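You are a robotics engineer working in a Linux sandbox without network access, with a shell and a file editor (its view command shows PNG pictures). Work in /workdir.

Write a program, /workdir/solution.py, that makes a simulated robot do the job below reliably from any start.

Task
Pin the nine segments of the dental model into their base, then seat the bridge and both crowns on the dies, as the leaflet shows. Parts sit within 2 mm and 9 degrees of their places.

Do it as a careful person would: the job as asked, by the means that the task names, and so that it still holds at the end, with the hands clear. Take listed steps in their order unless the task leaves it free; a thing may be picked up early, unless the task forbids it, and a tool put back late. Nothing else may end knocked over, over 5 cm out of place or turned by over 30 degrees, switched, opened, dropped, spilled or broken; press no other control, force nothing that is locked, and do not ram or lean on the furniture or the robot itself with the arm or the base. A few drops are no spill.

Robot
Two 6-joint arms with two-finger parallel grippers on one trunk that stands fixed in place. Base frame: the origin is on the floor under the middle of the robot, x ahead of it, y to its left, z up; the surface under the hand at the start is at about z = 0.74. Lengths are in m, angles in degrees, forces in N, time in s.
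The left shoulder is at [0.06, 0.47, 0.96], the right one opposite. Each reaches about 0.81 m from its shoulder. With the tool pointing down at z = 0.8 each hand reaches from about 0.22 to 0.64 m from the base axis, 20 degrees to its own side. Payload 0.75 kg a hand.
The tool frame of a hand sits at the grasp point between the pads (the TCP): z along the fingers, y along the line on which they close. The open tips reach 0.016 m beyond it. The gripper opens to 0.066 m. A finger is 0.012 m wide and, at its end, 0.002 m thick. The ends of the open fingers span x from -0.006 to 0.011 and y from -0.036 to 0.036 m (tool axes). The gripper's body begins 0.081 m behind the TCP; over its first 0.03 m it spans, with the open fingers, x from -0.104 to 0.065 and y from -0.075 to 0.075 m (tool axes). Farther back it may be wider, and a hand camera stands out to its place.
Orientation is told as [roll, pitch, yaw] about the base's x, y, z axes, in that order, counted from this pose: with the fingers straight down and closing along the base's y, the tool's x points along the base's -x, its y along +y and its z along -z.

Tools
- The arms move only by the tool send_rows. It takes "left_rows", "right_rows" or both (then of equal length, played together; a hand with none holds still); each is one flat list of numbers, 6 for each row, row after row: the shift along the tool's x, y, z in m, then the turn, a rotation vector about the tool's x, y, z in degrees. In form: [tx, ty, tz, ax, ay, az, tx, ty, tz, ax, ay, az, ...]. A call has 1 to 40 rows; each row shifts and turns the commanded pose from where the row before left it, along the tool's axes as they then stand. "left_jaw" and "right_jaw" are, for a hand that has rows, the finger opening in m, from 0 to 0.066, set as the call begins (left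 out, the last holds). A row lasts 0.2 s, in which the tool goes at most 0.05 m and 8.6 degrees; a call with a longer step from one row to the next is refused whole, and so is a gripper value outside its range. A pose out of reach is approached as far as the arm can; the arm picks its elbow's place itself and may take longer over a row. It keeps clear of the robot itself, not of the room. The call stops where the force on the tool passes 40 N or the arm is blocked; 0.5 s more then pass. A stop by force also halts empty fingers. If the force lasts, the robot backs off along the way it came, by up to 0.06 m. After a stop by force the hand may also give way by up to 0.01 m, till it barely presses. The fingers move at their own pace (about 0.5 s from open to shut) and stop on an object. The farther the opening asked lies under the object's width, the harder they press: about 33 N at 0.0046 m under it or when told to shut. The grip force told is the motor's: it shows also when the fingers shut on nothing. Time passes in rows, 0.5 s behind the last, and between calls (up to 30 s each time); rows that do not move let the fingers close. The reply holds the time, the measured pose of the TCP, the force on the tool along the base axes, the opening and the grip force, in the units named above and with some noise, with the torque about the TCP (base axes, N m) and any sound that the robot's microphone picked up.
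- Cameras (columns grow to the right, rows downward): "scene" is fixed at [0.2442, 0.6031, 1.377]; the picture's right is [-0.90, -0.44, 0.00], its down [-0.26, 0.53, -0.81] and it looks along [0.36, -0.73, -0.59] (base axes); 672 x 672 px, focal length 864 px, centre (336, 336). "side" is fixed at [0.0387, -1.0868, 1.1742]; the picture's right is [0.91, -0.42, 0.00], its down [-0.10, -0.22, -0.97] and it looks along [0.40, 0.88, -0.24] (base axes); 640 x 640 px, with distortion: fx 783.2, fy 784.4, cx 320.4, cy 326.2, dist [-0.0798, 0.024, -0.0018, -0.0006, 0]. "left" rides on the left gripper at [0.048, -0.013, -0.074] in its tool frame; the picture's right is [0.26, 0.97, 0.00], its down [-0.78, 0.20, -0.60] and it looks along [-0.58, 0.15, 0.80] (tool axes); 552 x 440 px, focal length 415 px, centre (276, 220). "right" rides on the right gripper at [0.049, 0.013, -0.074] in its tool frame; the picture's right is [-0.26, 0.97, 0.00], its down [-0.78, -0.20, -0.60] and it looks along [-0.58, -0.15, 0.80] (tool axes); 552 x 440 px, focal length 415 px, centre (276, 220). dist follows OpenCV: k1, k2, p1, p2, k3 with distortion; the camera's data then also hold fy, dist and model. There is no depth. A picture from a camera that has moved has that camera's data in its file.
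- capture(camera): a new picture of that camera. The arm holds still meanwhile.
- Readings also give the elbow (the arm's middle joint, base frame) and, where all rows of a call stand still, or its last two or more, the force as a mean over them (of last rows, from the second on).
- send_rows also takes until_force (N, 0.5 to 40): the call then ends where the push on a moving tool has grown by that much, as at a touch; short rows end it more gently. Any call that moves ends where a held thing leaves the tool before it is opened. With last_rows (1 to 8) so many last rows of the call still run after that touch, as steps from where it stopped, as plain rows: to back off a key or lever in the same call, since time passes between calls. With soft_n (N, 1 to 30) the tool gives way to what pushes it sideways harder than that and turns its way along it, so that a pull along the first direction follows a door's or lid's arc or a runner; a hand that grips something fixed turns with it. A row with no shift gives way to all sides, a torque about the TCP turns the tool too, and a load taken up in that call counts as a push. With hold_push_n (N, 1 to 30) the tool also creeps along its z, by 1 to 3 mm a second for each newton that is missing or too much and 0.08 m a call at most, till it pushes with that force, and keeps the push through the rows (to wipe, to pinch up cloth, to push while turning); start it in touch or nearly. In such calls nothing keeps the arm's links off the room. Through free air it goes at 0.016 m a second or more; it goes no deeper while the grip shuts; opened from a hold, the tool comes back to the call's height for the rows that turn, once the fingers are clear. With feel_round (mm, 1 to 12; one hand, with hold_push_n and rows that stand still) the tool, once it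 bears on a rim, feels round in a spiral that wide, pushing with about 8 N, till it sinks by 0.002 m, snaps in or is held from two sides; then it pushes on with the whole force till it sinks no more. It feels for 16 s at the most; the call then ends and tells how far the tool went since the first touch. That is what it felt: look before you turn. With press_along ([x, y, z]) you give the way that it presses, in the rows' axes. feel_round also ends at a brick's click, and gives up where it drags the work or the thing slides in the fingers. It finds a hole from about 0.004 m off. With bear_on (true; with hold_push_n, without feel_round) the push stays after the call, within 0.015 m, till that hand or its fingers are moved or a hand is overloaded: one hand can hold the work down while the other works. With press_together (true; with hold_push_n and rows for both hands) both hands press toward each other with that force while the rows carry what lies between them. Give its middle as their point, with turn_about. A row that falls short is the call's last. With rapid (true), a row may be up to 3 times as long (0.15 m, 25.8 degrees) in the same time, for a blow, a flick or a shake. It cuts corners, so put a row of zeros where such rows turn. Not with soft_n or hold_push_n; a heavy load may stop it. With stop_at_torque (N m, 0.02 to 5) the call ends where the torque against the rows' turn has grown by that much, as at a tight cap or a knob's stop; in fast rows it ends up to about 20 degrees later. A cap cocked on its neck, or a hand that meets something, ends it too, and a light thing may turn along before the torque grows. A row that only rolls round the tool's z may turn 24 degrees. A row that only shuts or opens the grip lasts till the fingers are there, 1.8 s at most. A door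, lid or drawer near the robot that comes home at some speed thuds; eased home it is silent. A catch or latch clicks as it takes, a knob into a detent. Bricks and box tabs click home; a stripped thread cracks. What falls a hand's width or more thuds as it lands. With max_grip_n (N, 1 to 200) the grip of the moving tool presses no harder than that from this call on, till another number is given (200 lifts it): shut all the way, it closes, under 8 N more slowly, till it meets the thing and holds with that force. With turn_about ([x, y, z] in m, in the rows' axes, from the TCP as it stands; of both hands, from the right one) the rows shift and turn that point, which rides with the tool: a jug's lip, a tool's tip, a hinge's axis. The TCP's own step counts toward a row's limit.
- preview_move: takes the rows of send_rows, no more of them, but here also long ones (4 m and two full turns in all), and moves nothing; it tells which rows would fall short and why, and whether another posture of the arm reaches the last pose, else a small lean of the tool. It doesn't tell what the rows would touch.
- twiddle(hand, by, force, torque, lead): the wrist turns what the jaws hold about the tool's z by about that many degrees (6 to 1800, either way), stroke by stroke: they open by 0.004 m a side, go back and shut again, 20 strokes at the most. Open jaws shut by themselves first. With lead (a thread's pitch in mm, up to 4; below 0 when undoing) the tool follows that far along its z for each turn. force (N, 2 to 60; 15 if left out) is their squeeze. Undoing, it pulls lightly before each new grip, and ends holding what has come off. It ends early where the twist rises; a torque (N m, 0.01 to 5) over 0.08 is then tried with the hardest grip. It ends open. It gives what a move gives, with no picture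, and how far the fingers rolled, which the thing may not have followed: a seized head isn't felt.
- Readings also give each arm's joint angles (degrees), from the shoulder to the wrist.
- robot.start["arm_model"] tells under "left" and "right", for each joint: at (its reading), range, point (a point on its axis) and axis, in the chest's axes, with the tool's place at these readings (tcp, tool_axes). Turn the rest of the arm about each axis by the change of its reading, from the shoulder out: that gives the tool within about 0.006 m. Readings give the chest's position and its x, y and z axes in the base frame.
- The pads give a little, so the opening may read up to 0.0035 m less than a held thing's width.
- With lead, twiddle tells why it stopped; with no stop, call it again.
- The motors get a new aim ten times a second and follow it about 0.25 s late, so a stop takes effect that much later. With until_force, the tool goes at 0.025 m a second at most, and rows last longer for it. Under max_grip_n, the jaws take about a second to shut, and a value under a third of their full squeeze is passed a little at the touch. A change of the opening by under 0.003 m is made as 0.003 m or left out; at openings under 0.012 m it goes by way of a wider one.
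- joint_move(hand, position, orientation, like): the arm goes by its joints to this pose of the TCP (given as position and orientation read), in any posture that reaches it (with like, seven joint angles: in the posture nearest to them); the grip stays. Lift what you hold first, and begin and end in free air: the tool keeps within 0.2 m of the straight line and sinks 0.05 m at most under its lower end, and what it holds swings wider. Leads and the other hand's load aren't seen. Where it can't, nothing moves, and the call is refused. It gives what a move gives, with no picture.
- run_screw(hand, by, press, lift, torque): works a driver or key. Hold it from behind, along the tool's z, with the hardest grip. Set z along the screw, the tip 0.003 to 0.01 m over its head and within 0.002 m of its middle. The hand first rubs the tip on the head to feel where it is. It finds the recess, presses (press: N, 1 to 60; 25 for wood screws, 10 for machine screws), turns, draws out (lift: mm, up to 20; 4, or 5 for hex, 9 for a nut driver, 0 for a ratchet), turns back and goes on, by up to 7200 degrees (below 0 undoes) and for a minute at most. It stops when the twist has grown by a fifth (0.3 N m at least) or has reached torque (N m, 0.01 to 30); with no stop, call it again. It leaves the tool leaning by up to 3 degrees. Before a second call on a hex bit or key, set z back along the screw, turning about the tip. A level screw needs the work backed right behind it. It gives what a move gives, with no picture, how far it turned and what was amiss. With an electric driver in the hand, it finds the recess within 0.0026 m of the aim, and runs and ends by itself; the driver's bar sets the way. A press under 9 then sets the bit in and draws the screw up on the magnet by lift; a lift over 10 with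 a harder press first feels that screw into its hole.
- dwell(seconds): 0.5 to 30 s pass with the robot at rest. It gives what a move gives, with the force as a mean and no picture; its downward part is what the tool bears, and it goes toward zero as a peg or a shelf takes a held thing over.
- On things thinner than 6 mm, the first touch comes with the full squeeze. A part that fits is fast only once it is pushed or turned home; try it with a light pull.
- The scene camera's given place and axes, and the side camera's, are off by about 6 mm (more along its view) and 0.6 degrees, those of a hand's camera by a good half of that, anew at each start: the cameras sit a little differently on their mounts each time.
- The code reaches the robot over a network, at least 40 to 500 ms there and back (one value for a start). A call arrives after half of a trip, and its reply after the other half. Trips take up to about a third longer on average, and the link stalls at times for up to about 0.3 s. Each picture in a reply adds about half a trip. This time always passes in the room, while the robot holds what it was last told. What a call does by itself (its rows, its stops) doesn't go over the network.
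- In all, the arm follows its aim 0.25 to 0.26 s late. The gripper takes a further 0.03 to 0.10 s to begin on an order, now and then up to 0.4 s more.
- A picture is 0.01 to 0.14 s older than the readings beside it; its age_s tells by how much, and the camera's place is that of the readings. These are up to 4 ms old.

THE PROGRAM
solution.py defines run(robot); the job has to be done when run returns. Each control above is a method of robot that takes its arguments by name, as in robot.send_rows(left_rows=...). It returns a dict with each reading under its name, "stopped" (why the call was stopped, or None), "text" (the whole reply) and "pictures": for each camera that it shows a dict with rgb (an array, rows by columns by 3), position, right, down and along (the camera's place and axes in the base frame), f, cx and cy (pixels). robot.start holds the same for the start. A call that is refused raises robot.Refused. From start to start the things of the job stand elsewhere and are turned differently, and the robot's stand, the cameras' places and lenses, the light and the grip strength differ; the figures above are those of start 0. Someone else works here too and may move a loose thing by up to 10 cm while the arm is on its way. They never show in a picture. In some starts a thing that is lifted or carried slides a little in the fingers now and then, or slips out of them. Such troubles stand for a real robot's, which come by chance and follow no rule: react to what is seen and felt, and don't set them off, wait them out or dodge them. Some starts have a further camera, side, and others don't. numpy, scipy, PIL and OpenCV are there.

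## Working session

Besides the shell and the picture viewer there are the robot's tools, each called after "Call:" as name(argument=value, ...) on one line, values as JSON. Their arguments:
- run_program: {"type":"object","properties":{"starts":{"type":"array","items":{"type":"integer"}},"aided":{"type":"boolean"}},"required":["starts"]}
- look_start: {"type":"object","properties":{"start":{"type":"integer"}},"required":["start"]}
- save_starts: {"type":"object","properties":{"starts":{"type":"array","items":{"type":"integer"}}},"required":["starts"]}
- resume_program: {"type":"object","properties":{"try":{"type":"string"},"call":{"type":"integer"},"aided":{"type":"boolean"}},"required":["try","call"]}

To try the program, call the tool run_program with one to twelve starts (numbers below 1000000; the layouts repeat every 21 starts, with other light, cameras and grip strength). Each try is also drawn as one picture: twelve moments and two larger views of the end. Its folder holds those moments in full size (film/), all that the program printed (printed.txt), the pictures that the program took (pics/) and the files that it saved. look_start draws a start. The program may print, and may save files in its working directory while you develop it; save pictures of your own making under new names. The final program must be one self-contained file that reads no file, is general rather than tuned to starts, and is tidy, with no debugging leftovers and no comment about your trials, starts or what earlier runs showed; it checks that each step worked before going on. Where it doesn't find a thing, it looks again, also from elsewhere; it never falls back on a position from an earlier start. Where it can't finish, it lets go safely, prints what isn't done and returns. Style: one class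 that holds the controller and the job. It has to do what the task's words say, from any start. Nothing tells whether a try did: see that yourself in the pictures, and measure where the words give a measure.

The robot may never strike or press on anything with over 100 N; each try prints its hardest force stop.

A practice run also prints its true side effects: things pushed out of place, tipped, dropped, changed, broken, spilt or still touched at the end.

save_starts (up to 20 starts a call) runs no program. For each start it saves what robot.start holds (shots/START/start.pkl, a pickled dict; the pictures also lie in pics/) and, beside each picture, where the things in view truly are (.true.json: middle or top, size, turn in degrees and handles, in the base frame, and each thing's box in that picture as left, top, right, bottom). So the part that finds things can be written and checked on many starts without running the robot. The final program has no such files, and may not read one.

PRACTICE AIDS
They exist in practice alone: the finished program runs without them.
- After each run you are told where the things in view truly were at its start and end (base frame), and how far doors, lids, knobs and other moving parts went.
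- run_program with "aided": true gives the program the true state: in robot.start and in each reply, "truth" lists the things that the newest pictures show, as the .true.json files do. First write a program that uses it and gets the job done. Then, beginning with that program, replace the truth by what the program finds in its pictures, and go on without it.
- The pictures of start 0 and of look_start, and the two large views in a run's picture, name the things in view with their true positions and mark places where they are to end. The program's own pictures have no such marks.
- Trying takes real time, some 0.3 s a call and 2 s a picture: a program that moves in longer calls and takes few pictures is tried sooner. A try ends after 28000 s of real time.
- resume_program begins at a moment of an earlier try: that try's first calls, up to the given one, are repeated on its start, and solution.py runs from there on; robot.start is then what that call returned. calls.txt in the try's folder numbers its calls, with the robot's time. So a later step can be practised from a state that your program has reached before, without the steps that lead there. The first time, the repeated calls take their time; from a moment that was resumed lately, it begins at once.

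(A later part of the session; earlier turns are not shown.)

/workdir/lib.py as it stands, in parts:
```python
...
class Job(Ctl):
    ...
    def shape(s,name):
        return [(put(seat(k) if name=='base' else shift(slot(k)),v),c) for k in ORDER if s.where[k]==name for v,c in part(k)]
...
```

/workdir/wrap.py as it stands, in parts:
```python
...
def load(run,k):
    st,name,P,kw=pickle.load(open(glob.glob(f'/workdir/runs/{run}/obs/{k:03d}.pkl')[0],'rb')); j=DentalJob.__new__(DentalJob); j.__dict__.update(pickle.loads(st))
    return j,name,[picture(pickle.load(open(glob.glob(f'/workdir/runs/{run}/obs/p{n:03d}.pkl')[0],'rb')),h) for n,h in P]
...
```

Call:
run_program(starts=[1024,1025,1026,1027,1028,1029,1030,1031,1032,1033,1034,1035])

```text
start 1024: the program ran to its end; ended at 978 s after 1028 calls; force stops 0; side effects: none; picture: runs/072_start1024/film.png
truly, at the start (base frame, m): front teeth segment middle [0.399, 0.176, 0.768], turned -77.0 degrees; canine segment middle [0.406, 0.13, 0.768], turned -77.0 degrees; premolar segment middle [0.455, -0.172, 0.768], turned -73.0 degrees; blue die middle [0.487, -0.277, 0.767], turned -73.0 degrees; green die middle [0.414, 0.096, 0.767], turned -77.0 degrees; purple die middle [0.466, -0.206, 0.767], turned -73.0 degrees; bare ridge segment middle [0.497, -0.309, 0.763], turned -73.0 degrees; red die middle [0.385, 0.223, 0.767], turned -77.0 degrees; back molar segment middle [0.476, -0.241, 0.767], turned -73.0 degrees; gold crown middle [0.639, -0.21, 0.75], turned -125.0 degrees; white crown middle [0.588, -0.284, 0.75], turned -125.0 degrees; silver bridge middle [0.614, -0.248, 0.75], turned -35.0 degrees; die stand middle [0.4, 0.159, 0.751], turned -77.0 degrees; die stand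 middle [0.476, -0.241, 0.751], turned -73.0 degrees; mixing tile middle [0.613, -0.247, 0.743], turned -125.0 degrees
truly, at the end (base frame, m): front teeth segment middle [0.517, -0.033, 0.79], turned -75.0 degrees; canine segment middle [0.523, -0.014, 0.79], turned -144.0 degrees; premolar segment middle [0.533, -0.009, 0.79], turned -158.0 degrees; blue die middle [0.546, -0.004, 0.789], turned -168.0 degrees; green die middle [0.558, -0.002, 0.789], turned -176.0 degrees; purple die middle [0.53, -0.05, 0.789], turned -27.0 degrees; bare ridge segment middle [0.537, -0.053, 0.785], turned -20.0 degrees; red die middle [0.546, -0.055, 0.789], turned -12.0 degrees; back molar segment middle [0.56, -0.057, 0.789], turned -6.0 degrees; gold crown middle [0.546, -0.004, 0.803], turned -168.0 degrees; white crown middle [0.557, -0.003, 0.803], turned -178.0 degrees; silver bridge middle [0.539, -0.053, 0.803], turned -19.0 degrees; die stand middle [0.399, 0.159, 0.751], turned -77.0 degrees; die stand middle [0.476, -0.241, 0.751], turned -73.0 degrees; mixing tile middle [0.613, -0.247, 0.743], turned -125.0 degrees
All twelve parts are seated.

start 1025: the program ran to its end; ended at 1232 s after 1025 calls; force stops 0; side effects: none; picture: runs/072_start1025/film.png
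truly, at the start (base frame, m): front teeth segment middle [0.534, 0.167, 0.768], turned -95.0 degrees; canine segment middle [0.526, 0.12, 0.768], turned -95.0 degrees; premolar segment middle [0.478, -0.121, 0.768], turned -93.0 degrees; blue die middle [0.473, -0.23, 0.767], turned -93.0 degrees; green die middle [0.523, 0.086, 0.767], turned -95.0 degrees; purple die middle [0.476, -0.156, 0.767], turned -93.0 degrees; bare ridge segment middle [0.471, -0.264, 0.763], turned -93.0 degrees; red die middle [0.535, 0.215, 0.767], turned -95.0 degrees; back molar segment middle [0.475, -0.192, 0.767], turned -93.0 degrees; gold crown middle [0.604, -0.188, 0.75], turned -112.0 degrees; white crown middle [0.571, -0.272, 0.75], turned -112.0 degrees; silver bridge middle [0.588, -0.23, 0.75], turned -22.0 degrees; die stand middle [0.475, -0.192, 0.751], turned -93.0 degrees; die stand middle [0.529, 0.151, 0.751], turned -95.0 degrees; mixing tile middle [0.588, -0.23, 0.743], turned -112.0 degrees
truly, at the end (base frame, m): front teeth segment middle [0.517, -0.033, 0.79], turned -75.0 degrees; canine segment middle [0.523, -0.014, 0.79], turned -143.0 degrees; premolar segment middle [0.533, -0.009, 0.79], turned -157.0 degrees; blue die middle [0.546, -0.005, 0.789], turned -168.0 degrees; green die middle [0.559, -0.003, 0.789], turned -176.0 degrees; purple die middle [0.53, -0.05, 0.789], turned -27.0 degrees; bare ridge segment middle [0.537, -0.053, 0.785], turned -19.0 degrees; red die middle [0.546, -0.056, 0.789], turned -12.0 degrees; back molar segment middle [0.56, -0.058, 0.789], turned -4.0 degrees; gold crown middle [0.546, -0.005, 0.803], turned -169.0 degrees; white crown middle [0.558, -0.003, 0.803], turned -175.0 degrees; silver bridge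 middle [0.539, -0.053, 0.803], turned -18.0 degrees; die stand middle [0.475, -0.192, 0.751], turned -93.0 degrees; die stand middle [0.529, 0.151, 0.751], turned -95.0 degrees; mixing tile middle [0.588, -0.23, 0.743], turned -112.0 degrees
All twelve parts are seated.

start 1026: the program ran to its end; ended at 1450 s after 1030 calls; force stops 0; side effects: none; picture: runs/072_start1026/film.png
truly, at the start (base frame, m): front teeth segment middle [0.502, 0.168, 0.768], turned -108.0 degrees; canine segment middle [0.484, 0.125, 0.768], turned -108.0 degrees; premolar segment middle [0.409, -0.156, 0.768], turned -61.0 degrees; blue die middle [0.462, -0.252, 0.767], turned -61.0 degrees; green die middle [0.474, 0.092, 0.767], turned -108.0 degrees; purple die middle [0.426, -0.187, 0.767], turned -61.0 degrees; bare ridge segment middle [0.478, -0.281, 0.763], turned -61.0 degrees; red die middle [0.514, 0.215, 0.767], turned -108.0 degrees; back molar segment middle [0.444, -0.219, 0.767], turned -61.0 degrees; gold crown middle [0.623, -0.176, 0.75], turned -106.0 degrees; white crown middle [0.598, -0.262, 0.75], turned -106.0 degrees; silver bridge middle [0.611, -0.219, 0.75], turned -16.0 degrees; die stand middle [0.444, -0.219, 0.751], turned -61.0 degrees; die stand middle [0.494, 0.154, 0.751], turned -108.0 degrees; mixing tile middle [0.611, -0.219, 0.743], turned -106.0 degrees
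truly, at the end (base frame, m): front teeth segment middle [0.517, -0.034, 0.79], turned -75.0 degrees; canine segment middle [0.523, -0.015, 0.79], turned -143.0 degrees; premolar segment middle [0.533, -0.009, 0.79], turned -156.0 degrees; blue die middle [0.546, -0.005, 0.789], turned -168.0 degrees; green die middle [0.558, -0.003, 0.789], turned -176.0 degrees; purple die middle [0.53, -0.05, 0.789], turned -27.0 degrees; bare ridge segment middle [0.537, -0.053, 0.785], turned -19.0 degrees; red die middle [0.546, -0.056, 0.789], turned -12.0 degrees; back molar segment middle [0.56, -0.057, 0.789], turned -5.0 degrees; gold crown middle [0.546, -0.005, 0.803], turned -169.0 degrees; white crown middle [0.558, -0.003, 0.803], turned -176.0 degrees; silver bridge middle [0.538, -0.053, 0.803], turned -19.0 degrees; die stand middle [0.444, -0.219, 0.751], turned -61.0 degrees; die stand middle [0.494, 0.153, 0.751], turned -108.0 degrees; mixing tile middle [0.611, -0.219, 0.743], turned -106.0 degrees
All twelve parts are seated.

start 1027: the program ran to its end; ended at 1113 s after 1176 calls; force stops 0; side effects: none; picture: runs/072_start1027/film.png
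truly, at the start (base frame, m): front teeth segment middle [0.417, 0.172, 0.768], turned -107.0 degrees; canine segment middle [0.4, 0.129, 0.768], turned -107.0 degrees; premolar segment middle [0.457, -0.164, 0.768], turned -83.0 degrees; blue die middle [0.47, -0.273, 0.767], turned -83.0 degrees; green die middle [0.39, 0.096, 0.767], turned -107.0 degrees; purple die middle [0.461, -0.199, 0.767], turned -83.0 degrees; bare ridge segment middle [0.474, -0.306, 0.763], turned -83.0 degrees; red die middle [0.428, 0.22, 0.767], turned -107.0 degrees; back molar segment middle [0.465, -0.235, 0.767], turned -83.0 degrees; gold crown middle [0.55, -0.192, 0.75], turned -59.0 degrees; white crown middle [0.597, -0.269, 0.75], turned -59.0 degrees; silver bridge middle [0.574, -0.23, 0.75], turned 31.0 degrees; die stand middle [0.409, 0.158, 0.751], turned -107.0 degrees; die stand middle [0.466, -0.235, 0.751], turned -83.0 degrees; mixing tile middle [0.573, -0.23, 0.743], turned -59.0 degrees; leaflet middle [0.75, 0.101, 0.873], turned -74.0 degrees
truly, at the end (base frame, m): front teeth segment middle [0.517, -0.033, 0.79], turned -75.0 degrees; canine segment middle [0.523, -0.014, 0.79], turned -143.0 degrees; premolar segment middle [0.533, -0.009, 0.79], turned -158.0 degrees; blue die middle [0.546, -0.004, 0.789], turned -168.0 degrees; green die middle [0.558, -0.003, 0.789], turned -177.0 degrees; purple die middle [0.53, -0.05, 0.789], turned -27.0 degrees; bare ridge segment middle [0.537, -0.053, 0.785], turned -18.0 degrees; red die middle [0.546, -0.055, 0.789], turned -12.0 degrees; back molar segment middle [0.56, -0.057, 0.789], turned -3.0 degrees; gold crown middle [0.546, -0.004, 0.803], turned -169.0 degrees; white crown middle [0.558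, -0.003, 0.803], turned -173.0 degrees; silver bridge middle [0.539, -0.053, 0.803], turned -19.0 degrees; die stand middle [0.409, 0.158, 0.751], turned -107.0 degrees; die stand middle [0.465, -0.235, 0.751], turned -83.0 degrees; mixing tile middle [0.553, -0.252, 0.743], turned -79.0 degrees; leaflet middle [0.75, 0.101, 0.873], turned -74.0 degrees
Trying again: a move was stopped (stopped in row 3 (right hand): the held thing left the tool; the commanded pose is now the measured one).
All twelve parts are seated.

start 1028: the program ran to its end; ended at 1338 s after 1036 calls; force stops 0; side effects: none; picture: runs/072_start1028/film.png
truly, at the start (base frame, m): front teeth segment middle [0.513, 0.165, 0.768], turned -53.0 degrees; canine segment middle [0.538, 0.125, 0.768], turned -53.0 degrees; premolar segment middle [0.427, -0.087, 0.768], turned -101.0 degrees; blue die middle [0.406, -0.194, 0.767], turned -101.0 degrees; green die middle [0.558, 0.098, 0.767], turned -53.0 degrees; purple die middle [0.42, -0.121, 0.767], turned -101.0 degrees; bare ridge segment middle [0.4, -0.227, 0.763], turned -101.0 degrees; red die middle [0.481, 0.202, 0.767], turned -53.0 degrees; back molar segment middle [0.414, -0.157, 0.767], turned -101.0 degrees; gold crown middle [0.567, -0.154, 0.75], turned -114.0 degrees; white crown middle [0.531, -0.237, 0.75], turned -114.0 degrees; silver bridge middle [0.55, -0.196, 0.75], turned -24.0 degrees; die stand middle [0.414, -0.157, 0.751], turned -101.0 degrees; mixing tile middle [0.549, -0.195, 0.743], turned -114.0 degrees; die stand middle [0.52, 0.15, 0.751], turned -53.0 degrees
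truly, at the end (base frame, m): front teeth segment middle [0.517, -0.034, 0.79], turned -75.0 degrees; canine segment middle [0.523, -0.014, 0.79], turned -143.0 degrees; premolar segment middle [0.533, -0.009, 0.79], turned -156.0 degrees; blue die middle [0.546, -0.005, 0.789], turned -168.0 degrees; green die middle [0.558, -0.003, 0.789], turned -176.0 degrees; purple die middle [0.53, -0.05, 0.789], turned -27.0 degrees; bare ridge segment middle [0.537, -0.053, 0.785], turned -19.0 degrees; red die middle [0.546, -0.056, 0.789], turned -12.0 degrees; back molar segment middle [0.56, -0.057, 0.789], turned -3.0 degrees; gold crown middle [0.546, -0.005, 0.803], turned -169.0 degrees; white crown middle [0.558, -0.003, 0.803], turned -175.0 degrees; silver bridge middle [0.539, -0.053, 0.803], turned -19.0 degrees; die stand middle [0.413, -0.157, 0.751], turned -101.0 degrees; die stand middle [0.498, 0.173, 0.751], turned -73.0 degrees; mixing tile middle [0.549, -0.195, 0.743], turned -114.0 degrees
All twelve parts are seated.

start 1029: the program ran to its end; ended at 1127 s after 1060 calls; force stops 0; side effects: none; picture: runs/072_start1029/film.png
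truly, at the start (base frame, m): front teeth segment middle [0.59, 0.202, 0.768], turned -57.0 degrees; canine segment middle [0.613, 0.162, 0.768], turned -57.0 degrees; premolar segment middle [0.5, -0.177, 0.768], turned -85.0 degrees; blue die middle [0.51, -0.286, 0.767], turned -85.0 degrees; green die middle [0.632, 0.133, 0.767], turned -57.0 degrees; purple die middle [0.503, -0.212, 0.767], turned -85.0 degrees; bare ridge segment middle [0.513, -0.319, 0.763], turned -85.0 degrees; red die middle [0.561, 0.242, 0.767], turned -57.0 degrees; back molar segment middle [0.507, -0.248, 0.767], turned -85.0 degrees; gold crown middle [0.598, -0.21, 0.75], turned -87.0 degrees; white crown middle [0.603, -0.3, 0.75], turned -87.0 degrees; silver bridge middle [0.601, -0.255, 0.75], turned 3.0 degrees; die stand middle [0.507, -0.248, 0.751], turned -85.0 degrees; mixing tile middle [0.6, -0.255, 0.743], turned -87.0 degrees; die stand middle [0.596, 0.187, 0.751], turned -57.0 degrees
truly, at the end (base frame, m): front teeth segment middle [0.517, -0.033, 0.79], turned -76.0 degrees; canine segment middle [0.523, -0.015, 0.79], turned -144.0 degrees; premolar segment middle [0.533, -0.009, 0.79], turned -157.0 degrees; blue die middle [0.546, -0.005, 0.789], turned -168.0 degrees; green die middle [0.558, -0.003, 0.789], turned -176.0 degrees; purple die middle [0.53, -0.05, 0.789], turned -27.0 degrees; bare ridge segment middle [0.537, -0.053, 0.785], turned -19.0 degrees; red die middle [0.546, -0.056, 0.789], turned -12.0 degrees; back molar segment middle [0.56, -0.058, 0.789], turned -4.0 degrees; gold crown middle [0.546, -0.004, 0.803], turned -169.0 degrees; white crown middle [0.557, -0.003, 0.803], turned -176.0 degrees; silver bridge middle [0.539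, -0.053, 0.803], turned -18.0 degrees; die stand middle [0.505, -0.249, 0.751], turned -85.0 degrees; die stand middle [0.575, 0.206, 0.751], turned -77.0 degrees; mixing tile middle [0.6, -0.255, 0.743], turned -87.0 degrees
All twelve parts are seated.

start 1030: the program ran to its end; ended at 1014 s after 1046 calls; force stops 0; side effects: none; picture: runs/072_start1030/film.png
truly, at the start (base frame, m): front teeth segment middle [0.59, 0.222, 0.768], turned -106.0 degrees; canine segment middle [0.574, 0.178, 0.768], turned -106.0 degrees; premolar segment middle [0.407, -0.116, 0.768], turned -86.0 degrees; blue die middle [0.416, -0.225, 0.767], turned -86.0 degrees; green die middle [0.564, 0.145, 0.767], turned -106.0 degrees; purple die middle [0.41, -0.151, 0.767], turned -86.0 degrees; bare ridge segment middle [0.418, -0.258, 0.763], turned -86.0 degrees; red die middle [0.601, 0.27, 0.767], turned -106.0 degrees; back molar segment middle [0.413, -0.187, 0.767], turned -86.0 degrees; gold crown middle [0.577, -0.194, 0.75], turned -114.0 degrees; white crown middle [0.541, -0.277, 0.75], turned -114.0 degrees; silver bridge middle [0.559, -0.236, 0.75], turned -24.0 degrees; die stand middle [0.413, -0.187, 0.751], turned -86.0 degrees; mixing tile middle [0.559, -0.235, 0.743], turned -114.0 degrees; die stand middle [0.582, 0.207, 0.751], turned -106.0 degrees; leaflet middle [0.773, -0.014, 0.873], turned -87.0 degrees
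truly, at the end (base frame, m): front teeth segment middle [0.517, -0.033, 0.79], turned -75.0 degrees; canine segment middle [0.523, -0.014, 0.79], turned -143.0 degrees; premolar segment middle [0.533, -0.009, 0.79], turned -157.0 degrees; blue die middle [0.546, -0.005, 0.789], turned -168.0 degrees; green die middle [0.558, -0.003, 0.789], turned -176.0 degrees; purple die middle [0.53, -0.05, 0.789], turned -27.0 degrees; bare ridge segment middle [0.537, -0.053, 0.785], turned -19.0 degrees; red die middle [0.546, -0.056, 0.789], turned -12.0 degrees; back molar segment middle [0.56, -0.058, 0.789], turned -3.0 degrees; gold crown middle [0.546, -0.005, 0.803], turned -169.0 degrees; white crown middle [0.557, -0.003, 0.803], turned -173.0 degrees; silver bridge middle [0.539, -0.053, 0.803], turned -18.0 degrees; die stand middle [0.412, -0.187, 0.751], turned -86.0 degrees; die stand middle [0.563, 0.208, 0.751], turned -96.0 degrees; mixing tile middle [0.559, -0.236, 0.743], turned -114.0 degrees
All twelve parts are seated.

start 1031: the program ran to its end; ended at 1179 s after 1030 calls; force stops 0; side effects: none; picture: runs/072_start1031/film.png
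truly, at the start (base frame, m): front teeth segment middle [0.546, 0.183, 0.768], turned -96.0 degrees; canine segment middle [0.538, 0.137, 0.768], turned -96.0 degrees; premolar segment middle [0.443, -0.173, 0.768], turned -86.0 degrees; blue die middle [0.452, -0.283, 0.767], turned -86.0 degrees; green die middle [0.534, 0.103, 0.767], turned -96.0 degrees; purple die middle [0.446, -0.209, 0.767], turned -86.0 degrees; bare ridge segment middle [0.454, -0.316, 0.763], turned -86.0 degrees; red die middle [0.548, 0.232, 0.767], turned -96.0 degrees; back molar segment middle [0.449, -0.245, 0.767], turned -86.0 degrees; gold crown middle [0.544, -0.187, 0.75], turned -98.0 degrees; white crown middle [0.533, -0.276, 0.75], turned -98.0 degrees; silver bridge middle [0.539, -0.232, 0.75], turned -8.0 degrees; die stand middle [0.541, 0.167, 0.751], turned -96.0 degrees; die stand middle [0.449, -0.245, 0.751], turned -86.0 degrees; leaflet middle [0.71, 0.125, 0.873], turned -91.0 degrees; mixing tile middle [0.538, -0.232, 0.743], turned -98.0 degrees
truly, at the end (base frame, m): front teeth segment middle [0.518, -0.033, 0.79], turned -75.0 degrees; canine segment middle [0.523, -0.014, 0.79], turned -144.0 degrees; premolar segment middle [0.533, -0.009, 0.79], turned -157.0 degrees; blue die middle [0.546, -0.005, 0.789], turned -168.0 degrees; green die middle [0.559, -0.003, 0.789], turned -176.0 degrees; purple die middle [0.53, -0.05, 0.789], turned -27.0 degrees; bare ridge segment middle [0.537, -0.053, 0.785], turned -19.0 degrees; red die middle [0.546, -0.056, 0.789], turned -12.0 degrees; back molar segment middle [0.56, -0.057, 0.789], turned -4.0 degrees; gold crown middle [0.546, -0.005, 0.803], turned -170.0 degrees; white crown middle [0.558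, -0.003, 0.803], turned -175.0 degrees; silver bridge middle [0.538, -0.053, 0.803], turned -19.0 degrees; die stand middle [0.448, -0.244, 0.751], turned -85.0 degrees; die stand middle [0.541, 0.167, 0.751], turned -96.0 degrees; mixing tile middle [0.538, -0.232, 0.743], turned -98.0 degrees; leaflet middle [0.71, 0.125, 0.873], turned -91.0 degrees
All twelve parts are seated.

start 1032: the program ran to its end; ended at 1111 s after 1079 calls; force stops 0; side effects: none; picture: runs/072_start1032/film.png
truly, at the start (base frame, m): front teeth segment middle [0.44, 0.126, 0.768], turned -118.0 degrees; canine segment middle [0.416, 0.086, 0.768], turned -118.0 degrees; premolar segment middle [0.401, -0.168, 0.768], turned -71.0 degrees; blue die middle [0.437, -0.272, 0.767], turned -71.0 degrees; green die middle [0.4, 0.056, 0.767], turned -118.0 degrees; purple die middle [0.413, -0.202, 0.767], turned -71.0 degrees; bare ridge segment middle [0.448, -0.303, 0.763], turned -71.0 degrees; red die middle [0.461, 0.171, 0.767], turned -118.0 degrees; back molar segment middle [0.425, -0.236, 0.767], turned -71.0 degrees; gold crown middle [0.604, -0.192, 0.75], turned -106.0 degrees; white crown middle [0.58, -0.279, 0.75], turned -106.0 degrees; silver bridge middle [0.592, -0.236, 0.75], turned -16.0 degrees; die stand middle [0.43, 0.113, 0.751], turned -118.0 degrees; die stand middle [0.425, -0.236, 0.751], turned -71.0 degrees; mixing tile middle [0.592, -0.235, 0.743], turned -106.0 degrees
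truly, at the end (base frame, m): front teeth segment middle [0.517, -0.033, 0.79], turned -75.0 degrees; canine segment middle [0.523, -0.014, 0.79], turned -142.0 degrees; premolar segment middle [0.533, -0.009, 0.79], turned -159.0 degrees; blue die middle [0.546, -0.005, 0.789], turned -168.0 degrees; green die middle [0.558, -0.003, 0.789], turned -176.0 degrees; purple die middle [0.53, -0.05, 0.789], turned -27.0 degrees; bare ridge segment middle [0.537, -0.053, 0.785], turned -19.0 degrees; red die middle [0.546, -0.056, 0.789], turned -12.0 degrees; back molar segment middle [0.56, -0.057, 0.789], turned -4.0 degrees; gold crown middle [0.546, -0.005, 0.803], turned -170.0 degrees; white crown middle [0.557, -0.003, 0.803], turned -174.0 degrees; silver bridge middle [0.538, -0.053, 0.803], turned -19.0 degrees; die stand middle [0.43, 0.113, 0.751], turned -118.0 degrees; die stand middle [0.424, -0.236, 0.751], turned -71.0 degrees; mixing tile middle [0.592, -0.236, 0.743], turned -106.0 degrees
All twelve parts are seated.

start 1033: the program ran to its end; ended at 1035 s after 972 calls; force stops 0; side effects: none; picture: runs/072_start1033/film.png
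truly, at the start (base frame, m): front teeth segment middle [0.485, 0.14, 0.768], turned -79.0 degrees; canine segment middle [0.491, 0.093, 0.768], turned -79.0 degrees; premolar segment middle [0.442, -0.109, 0.768], turned -89.0 degrees; blue die middle [0.443, -0.218, 0.767], turned -89.0 degrees; green die middle [0.498, 0.06, 0.767], turned -79.0 degrees; purple die middle [0.442, -0.144, 0.767], turned -89.0 degrees; bare ridge segment middle [0.444, -0.252, 0.763], turned -89.0 degrees; red die middle [0.473, 0.187, 0.767], turned -79.0 degrees; back molar segment middle [0.443, -0.18, 0.767], turned -89.0 degrees; gold crown middle [0.632, -0.173, 0.75], turned -100.0 degrees; white crown middle [0.617, -0.262, 0.75], turned -100.0 degrees; silver bridge middle [0.625, -0.218, 0.75], turned -10.0 degrees; die stand middle [0.443, -0.18, 0.751], turned -89.0 degrees; die stand middle [0.485, 0.123, 0.751], turned -79.0 degrees; mixing tile middle [0.624, -0.218, 0.743], turned -100.0 degrees
truly, at the end (base frame, m): front teeth segment middle [0.517, -0.034, 0.79], turned -75.0 degrees; canine segment middle [0.523, -0.015, 0.79], turned -143.0 degrees; premolar segment middle [0.533, -0.009, 0.79], turned -157.0 degrees; blue die middle [0.546, -0.004, 0.789], turned -168.0 degrees; green die middle [0.558, -0.003, 0.789], turned -176.0 degrees; purple die middle [0.53, -0.05, 0.789], turned -28.0 degrees; bare ridge segment middle [0.537, -0.053, 0.785], turned -18.0 degrees; red die middle [0.546, -0.056, 0.789], turned -12.0 degrees; back molar segment middle [0.56, -0.058, 0.789], turned -3.0 degrees; gold crown middle [0.546, -0.004, 0.803], turned -167.0 degrees; white crown middle [0.558, -0.003, 0.803], turned -176.0 degrees; silver bridge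 middle [0.539, -0.053, 0.803], turned -19.0 degrees; die stand middle [0.442, -0.18, 0.751], turned -89.0 degrees; die stand middle [0.486, 0.123, 0.751], turned -79.0 degrees; mixing tile middle [0.624, -0.218, 0.743], turned -100.0 degrees
All twelve parts are seated.

start 1034: the program ran to its end; ended at 1169 s after 1049 calls; force stops 0; side effects: none; picture: runs/072_start1034/film.png
truly, at the start (base frame, m): front teeth segment middle [0.399, 0.18, 0.768], turned -53.0 degrees; canine segment middle [0.425, 0.142, 0.768], turned -53.0 degrees; premolar segment middle [0.378, -0.136, 0.768], turned -81.0 degrees; blue die middle [0.396, -0.244, 0.767], turned -81.0 degrees; green die middle [0.445, 0.114, 0.767], turned -53.0 degrees; purple die middle [0.384, -0.171, 0.767], turned -81.0 degrees; bare ridge segment middle [0.401, -0.277, 0.763], turned -81.0 degrees; red die middle [0.367, 0.217, 0.767], turned -53.0 degrees; back molar segment middle [0.39, -0.207, 0.767], turned -81.0 degrees; gold crown middle [0.533, -0.115, 0.75], turned -124.0 degrees; white crown middle [0.483, -0.19, 0.75], turned -124.0 degrees; silver bridge middle [0.508, -0.153, 0.75], turned -34.0 degrees; die stand middle [0.406, 0.166, 0.751], turned -53.0 degrees; die stand middle [0.39, -0.207, 0.751], turned -81.0 degrees; mixing tile middle [0.508, -0.153, 0.743], turned -124.0 degrees
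truly, at the end (base frame, m): front teeth segment middle [0.517, -0.034, 0.79], turned -75.0 degrees; canine segment middle [0.523, -0.015, 0.79], turned -143.0 degrees; premolar segment middle [0.533, -0.009, 0.79], turned -157.0 degrees; blue die middle [0.546, -0.005, 0.789], turned -168.0 degrees; green die middle [0.559, -0.003, 0.789], turned -176.0 degrees; purple die middle [0.53, -0.05, 0.789], turned -26.0 degrees; bare ridge segment middle [0.537, -0.053, 0.785], turned -19.0 degrees; red die middle [0.546, -0.055, 0.789], turned -12.0 degrees; back molar segment middle [0.56, -0.057, 0.789], turned -4.0 degrees; gold crown middle [0.546, -0.005, 0.803], turned -167.0 degrees; white crown middle [0.558, -0.003, 0.803], turned -175.0 degrees; silver bridge middle [0.538, -0.053, 0.803], turned -19.0 degrees; die stand middle [0.39, -0.207, 0.751], turned -80.0 degrees; die stand middle [0.406, 0.166, 0.751], turned -53.0 degrees; mixing tile middle [0.508, -0.153, 0.743], turned -124.0 degrees
All twelve parts are seated.

start 1035: the program ran to its end; ended at 971 s after 1028 calls; force stops 0; side effects: none; picture: runs/072_start1035/film.png
truly, at the start (base frame, m): front teeth segment middle [0.405, 0.154, 0.768], turned -79.0 degrees; canine segment middle [0.411, 0.108, 0.768], turned -79.0 degrees; premolar segment middle [0.397, -0.096, 0.768], turned -71.0 degrees; blue die middle [0.432, -0.2, 0.767], turned -71.0 degrees; green die middle [0.418, 0.074, 0.767], turned -79.0 degrees; purple die middle [0.408, -0.13, 0.767], turned -71.0 degrees; bare ridge segment middle [0.443, -0.232, 0.763], turned -71.0 degrees; red die middle [0.393, 0.201, 0.767], turned -79.0 degrees; back molar segment middle [0.42, -0.164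, 0.767], turned -71.0 degrees; gold crown middle [0.564, -0.168, 0.75], turned -115.0 degrees; white crown middle [0.525, -0.249, 0.75], turned -115.0 degrees; silver bridge middle [0.545, -0.209, 0.75], turned -25.0 degrees; die stand middle [0.406, 0.138, 0.751], turned -79.0 degrees; die stand middle [0.42, -0.164, 0.751], turned -71.0 degrees; mixing tile middle [0.544, -0.209, 0.743], turned -115.0 degrees
truly, at the end (base frame, m): front teeth segment middle [0.517, -0.033, 0.79], turned -75.0 degrees; canine segment middle [0.523, -0.014, 0.79], turned -144.0 degrees; premolar segment middle [0.533, -0.009, 0.79], turned -157.0 degrees; blue die middle [0.546, -0.005, 0.789], turned -168.0 degrees; green die middle [0.558, -0.003, 0.789], turned -176.0 degrees; purple die middle [0.53, -0.05, 0.789], turned -27.0 degrees; bare ridge segment middle [0.537, -0.053, 0.785], turned -18.0 degrees; red die middle [0.546, -0.056, 0.789], turned -12.0 degrees; back molar segment middle [0.56, -0.057, 0.789], turned -4.0 degrees; gold crown middle [0.546, -0.005, 0.803], turned -169.0 degrees; white crown middle [0.557, -0.003, 0.803], turned -175.0 degrees; silver bridge middle [0.539, -0.053, 0.803], turned -19.0 degrees; die stand middle [0.406, 0.138, 0.751], turned -79.0 degrees; die stand middle [0.42, -0.164, 0.751], turned -71.0 degrees; mixing tile middle [0.544, -0.209, 0.743], turned -115.0 degrees
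All twelve parts are seated.
```

```bash
cd /workdir && cp solution.py tmp/solution_072.py && for s in runs/072_*; do echo $s $(wc -l < $s/printed.txt) $(grep -c -i "thud\|crash\|crack" $s/calls.txt); done; ls runs/072_start1027 runs/072_start1027/film; grep -n -i "left the tool" runs/072_start1027/calls.txt | cut -c1-200; head -3 runs/072_start1027/calls.txt | cut -c1-200
```

```text
runs/072_start1024 1 0
runs/072_start1025 1 0
runs/072_start1026 1 0
runs/072_start1027 2 0
runs/072_start1028 1 0
runs/072_start1029 1 0
runs/072_start1030 1 0
runs/072_start1031 1 0
runs/072_start1032 1 0
runs/072_start1033 1 0
runs/072_start1034 1 0
runs/072_start1035 1 0
runs/072_start1027:
calls.txt
film
film.png
pics
printed.txt
solution.py

runs/072_start1027/film:
00_0s.png
01_36s.png
02_86s.png
03_122s.png
04_191s.png
05_263s.png
06_401s.png
07_549s.png
08_678s.png
09_793s.png
10_977s.png
11_1113s.png
1 1.1 s joint_move
2 2.5 s send_rows
3 3.5 s joint_move
```

View /workdir/runs/072_start1027/film.png

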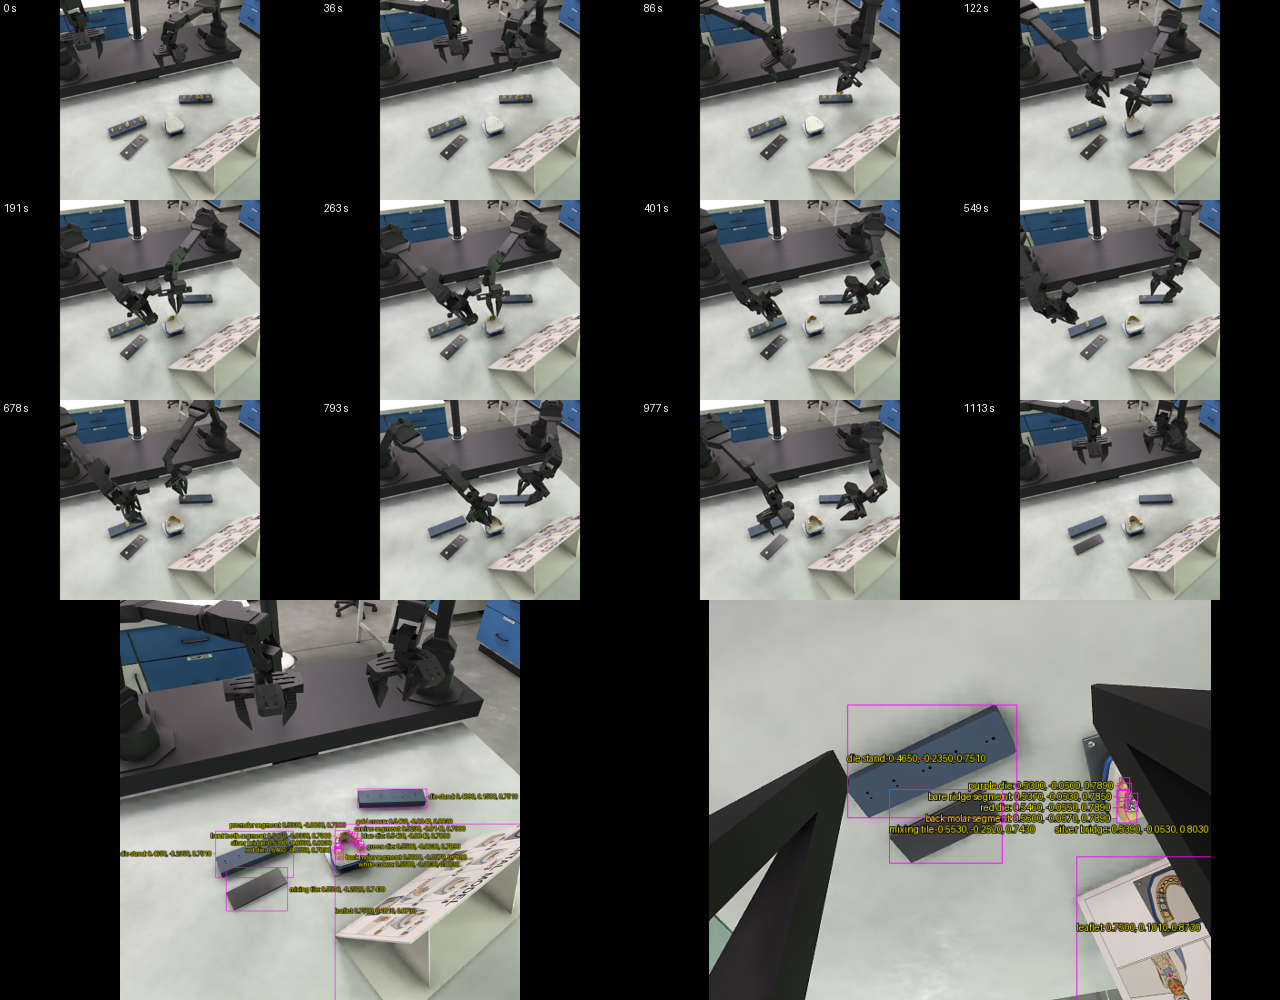

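```bash
cd /workdir && cmp solution.py runs/072_start1035/solution.py && echo identical && python3 - <<'E'
import glob,cv2,json,numpy as np,re
tiles=[]
for d in sorted(glob.glob('runs/072_*')):
    fs=sorted(glob.glob(d+'/pics/*.png')+glob.glob(d+'/pics/*.jpg'),key=lambda f:int(re.findall(r'(\d+)_',f.split('/')[-1])[0]))
    best=None
    for f in fs[-2:]:
        j=json.load(open(re.sub(r'\.(png|jpg)$','.json',f))) if glob.glob(re.sub(r'\.(png|jpg)$','.json',f)) else None
        im=cv2.imread(f)
        if j and 'position' in j:
            v=np.array([.542,-.03,.795])-j['position']; z=v@j['along']; u=(j['cx']+j['f']*(v@j['right'])/z, j['cy']+j['f']*(v@j['down'])/z); r=j['f']*.055/z
        else: u=(im.shape[1]/2,im.shape[0]/2); r=200
        c=cv2.resize(cv2.getRectSubPix(im,(int(2*r),int(2*r)),tuple(map(float,u))),(300,300))[::-1,::-1].copy()
        if best is None: best=c
    cv2.putText(best,d[-4:],(5,20),0,.7,(0,0,255),2); tiles.append(best)
cv2.imwrite('tmp/final072.png',np.vstack([np.hstack(tiles[i:i+4]) for i in (0,4,8)]))
E
```

```text
identical
```

View /workdir/tmp/final072.png

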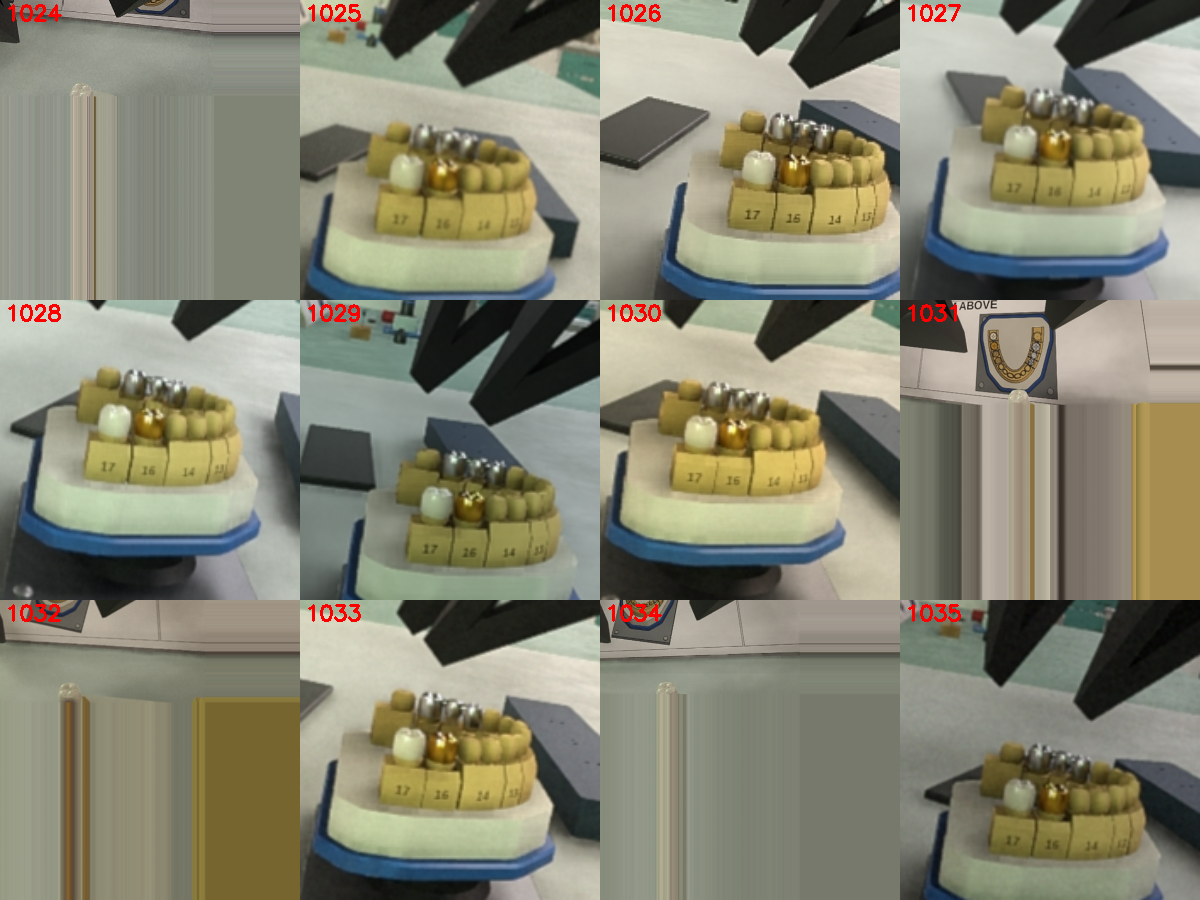

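```bash
cd /workdir && python3 - <<'E'
import glob,cv2,json,numpy as np,re
tiles=[]
for s in (1024,1031,1032,1034):
    d=f'runs/072_start{s}'
    fs=sorted(glob.glob(d+'/pics/*.png')+glob.glob(d+'/pics/*.jpg'),key=lambda f:int(re.findall(r'(\d+)_',f.split('/')[-1])[0]))
    f=fs[-3]; j=json.load(open(re.sub(r'\.(png|jpg)$','.json',f))); im=cv2.imread(f)
    v=np.array([.542,-.03,.795])-j['position']; z=v@j['along']; u=(j['cx']+j['f']*(v@j['right'])/z, j['cy']+j['f']*(v@j['down'])/z); r=j['f']*.055/z
    c=cv2.resize(cv2.getRectSubPix(im,(int(2*r),int(2*r)),tuple(map(float,u))),(300,300))[::-1,::-1].copy()
    cv2.putText(c,str(s),(5,20),0,.7,(0,0,255),2); tiles.append(c)
cv2.imwrite('tmp/final072b.png',np.hstack(tiles))
E
```

```text
(no output)
```

View /workdir/tmp/final072b.png

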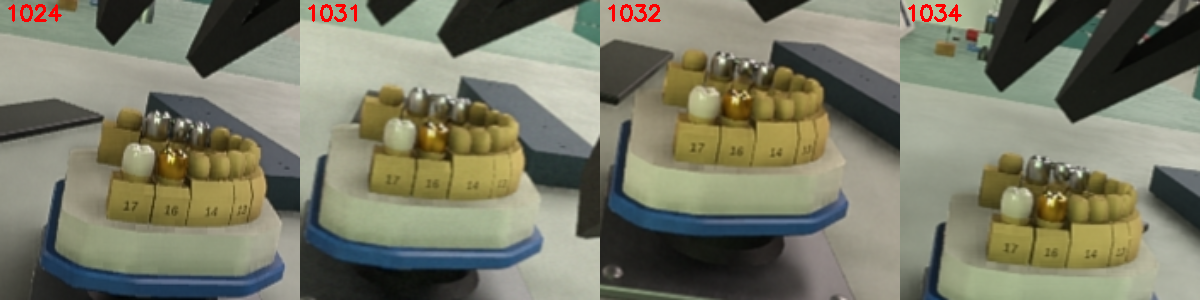

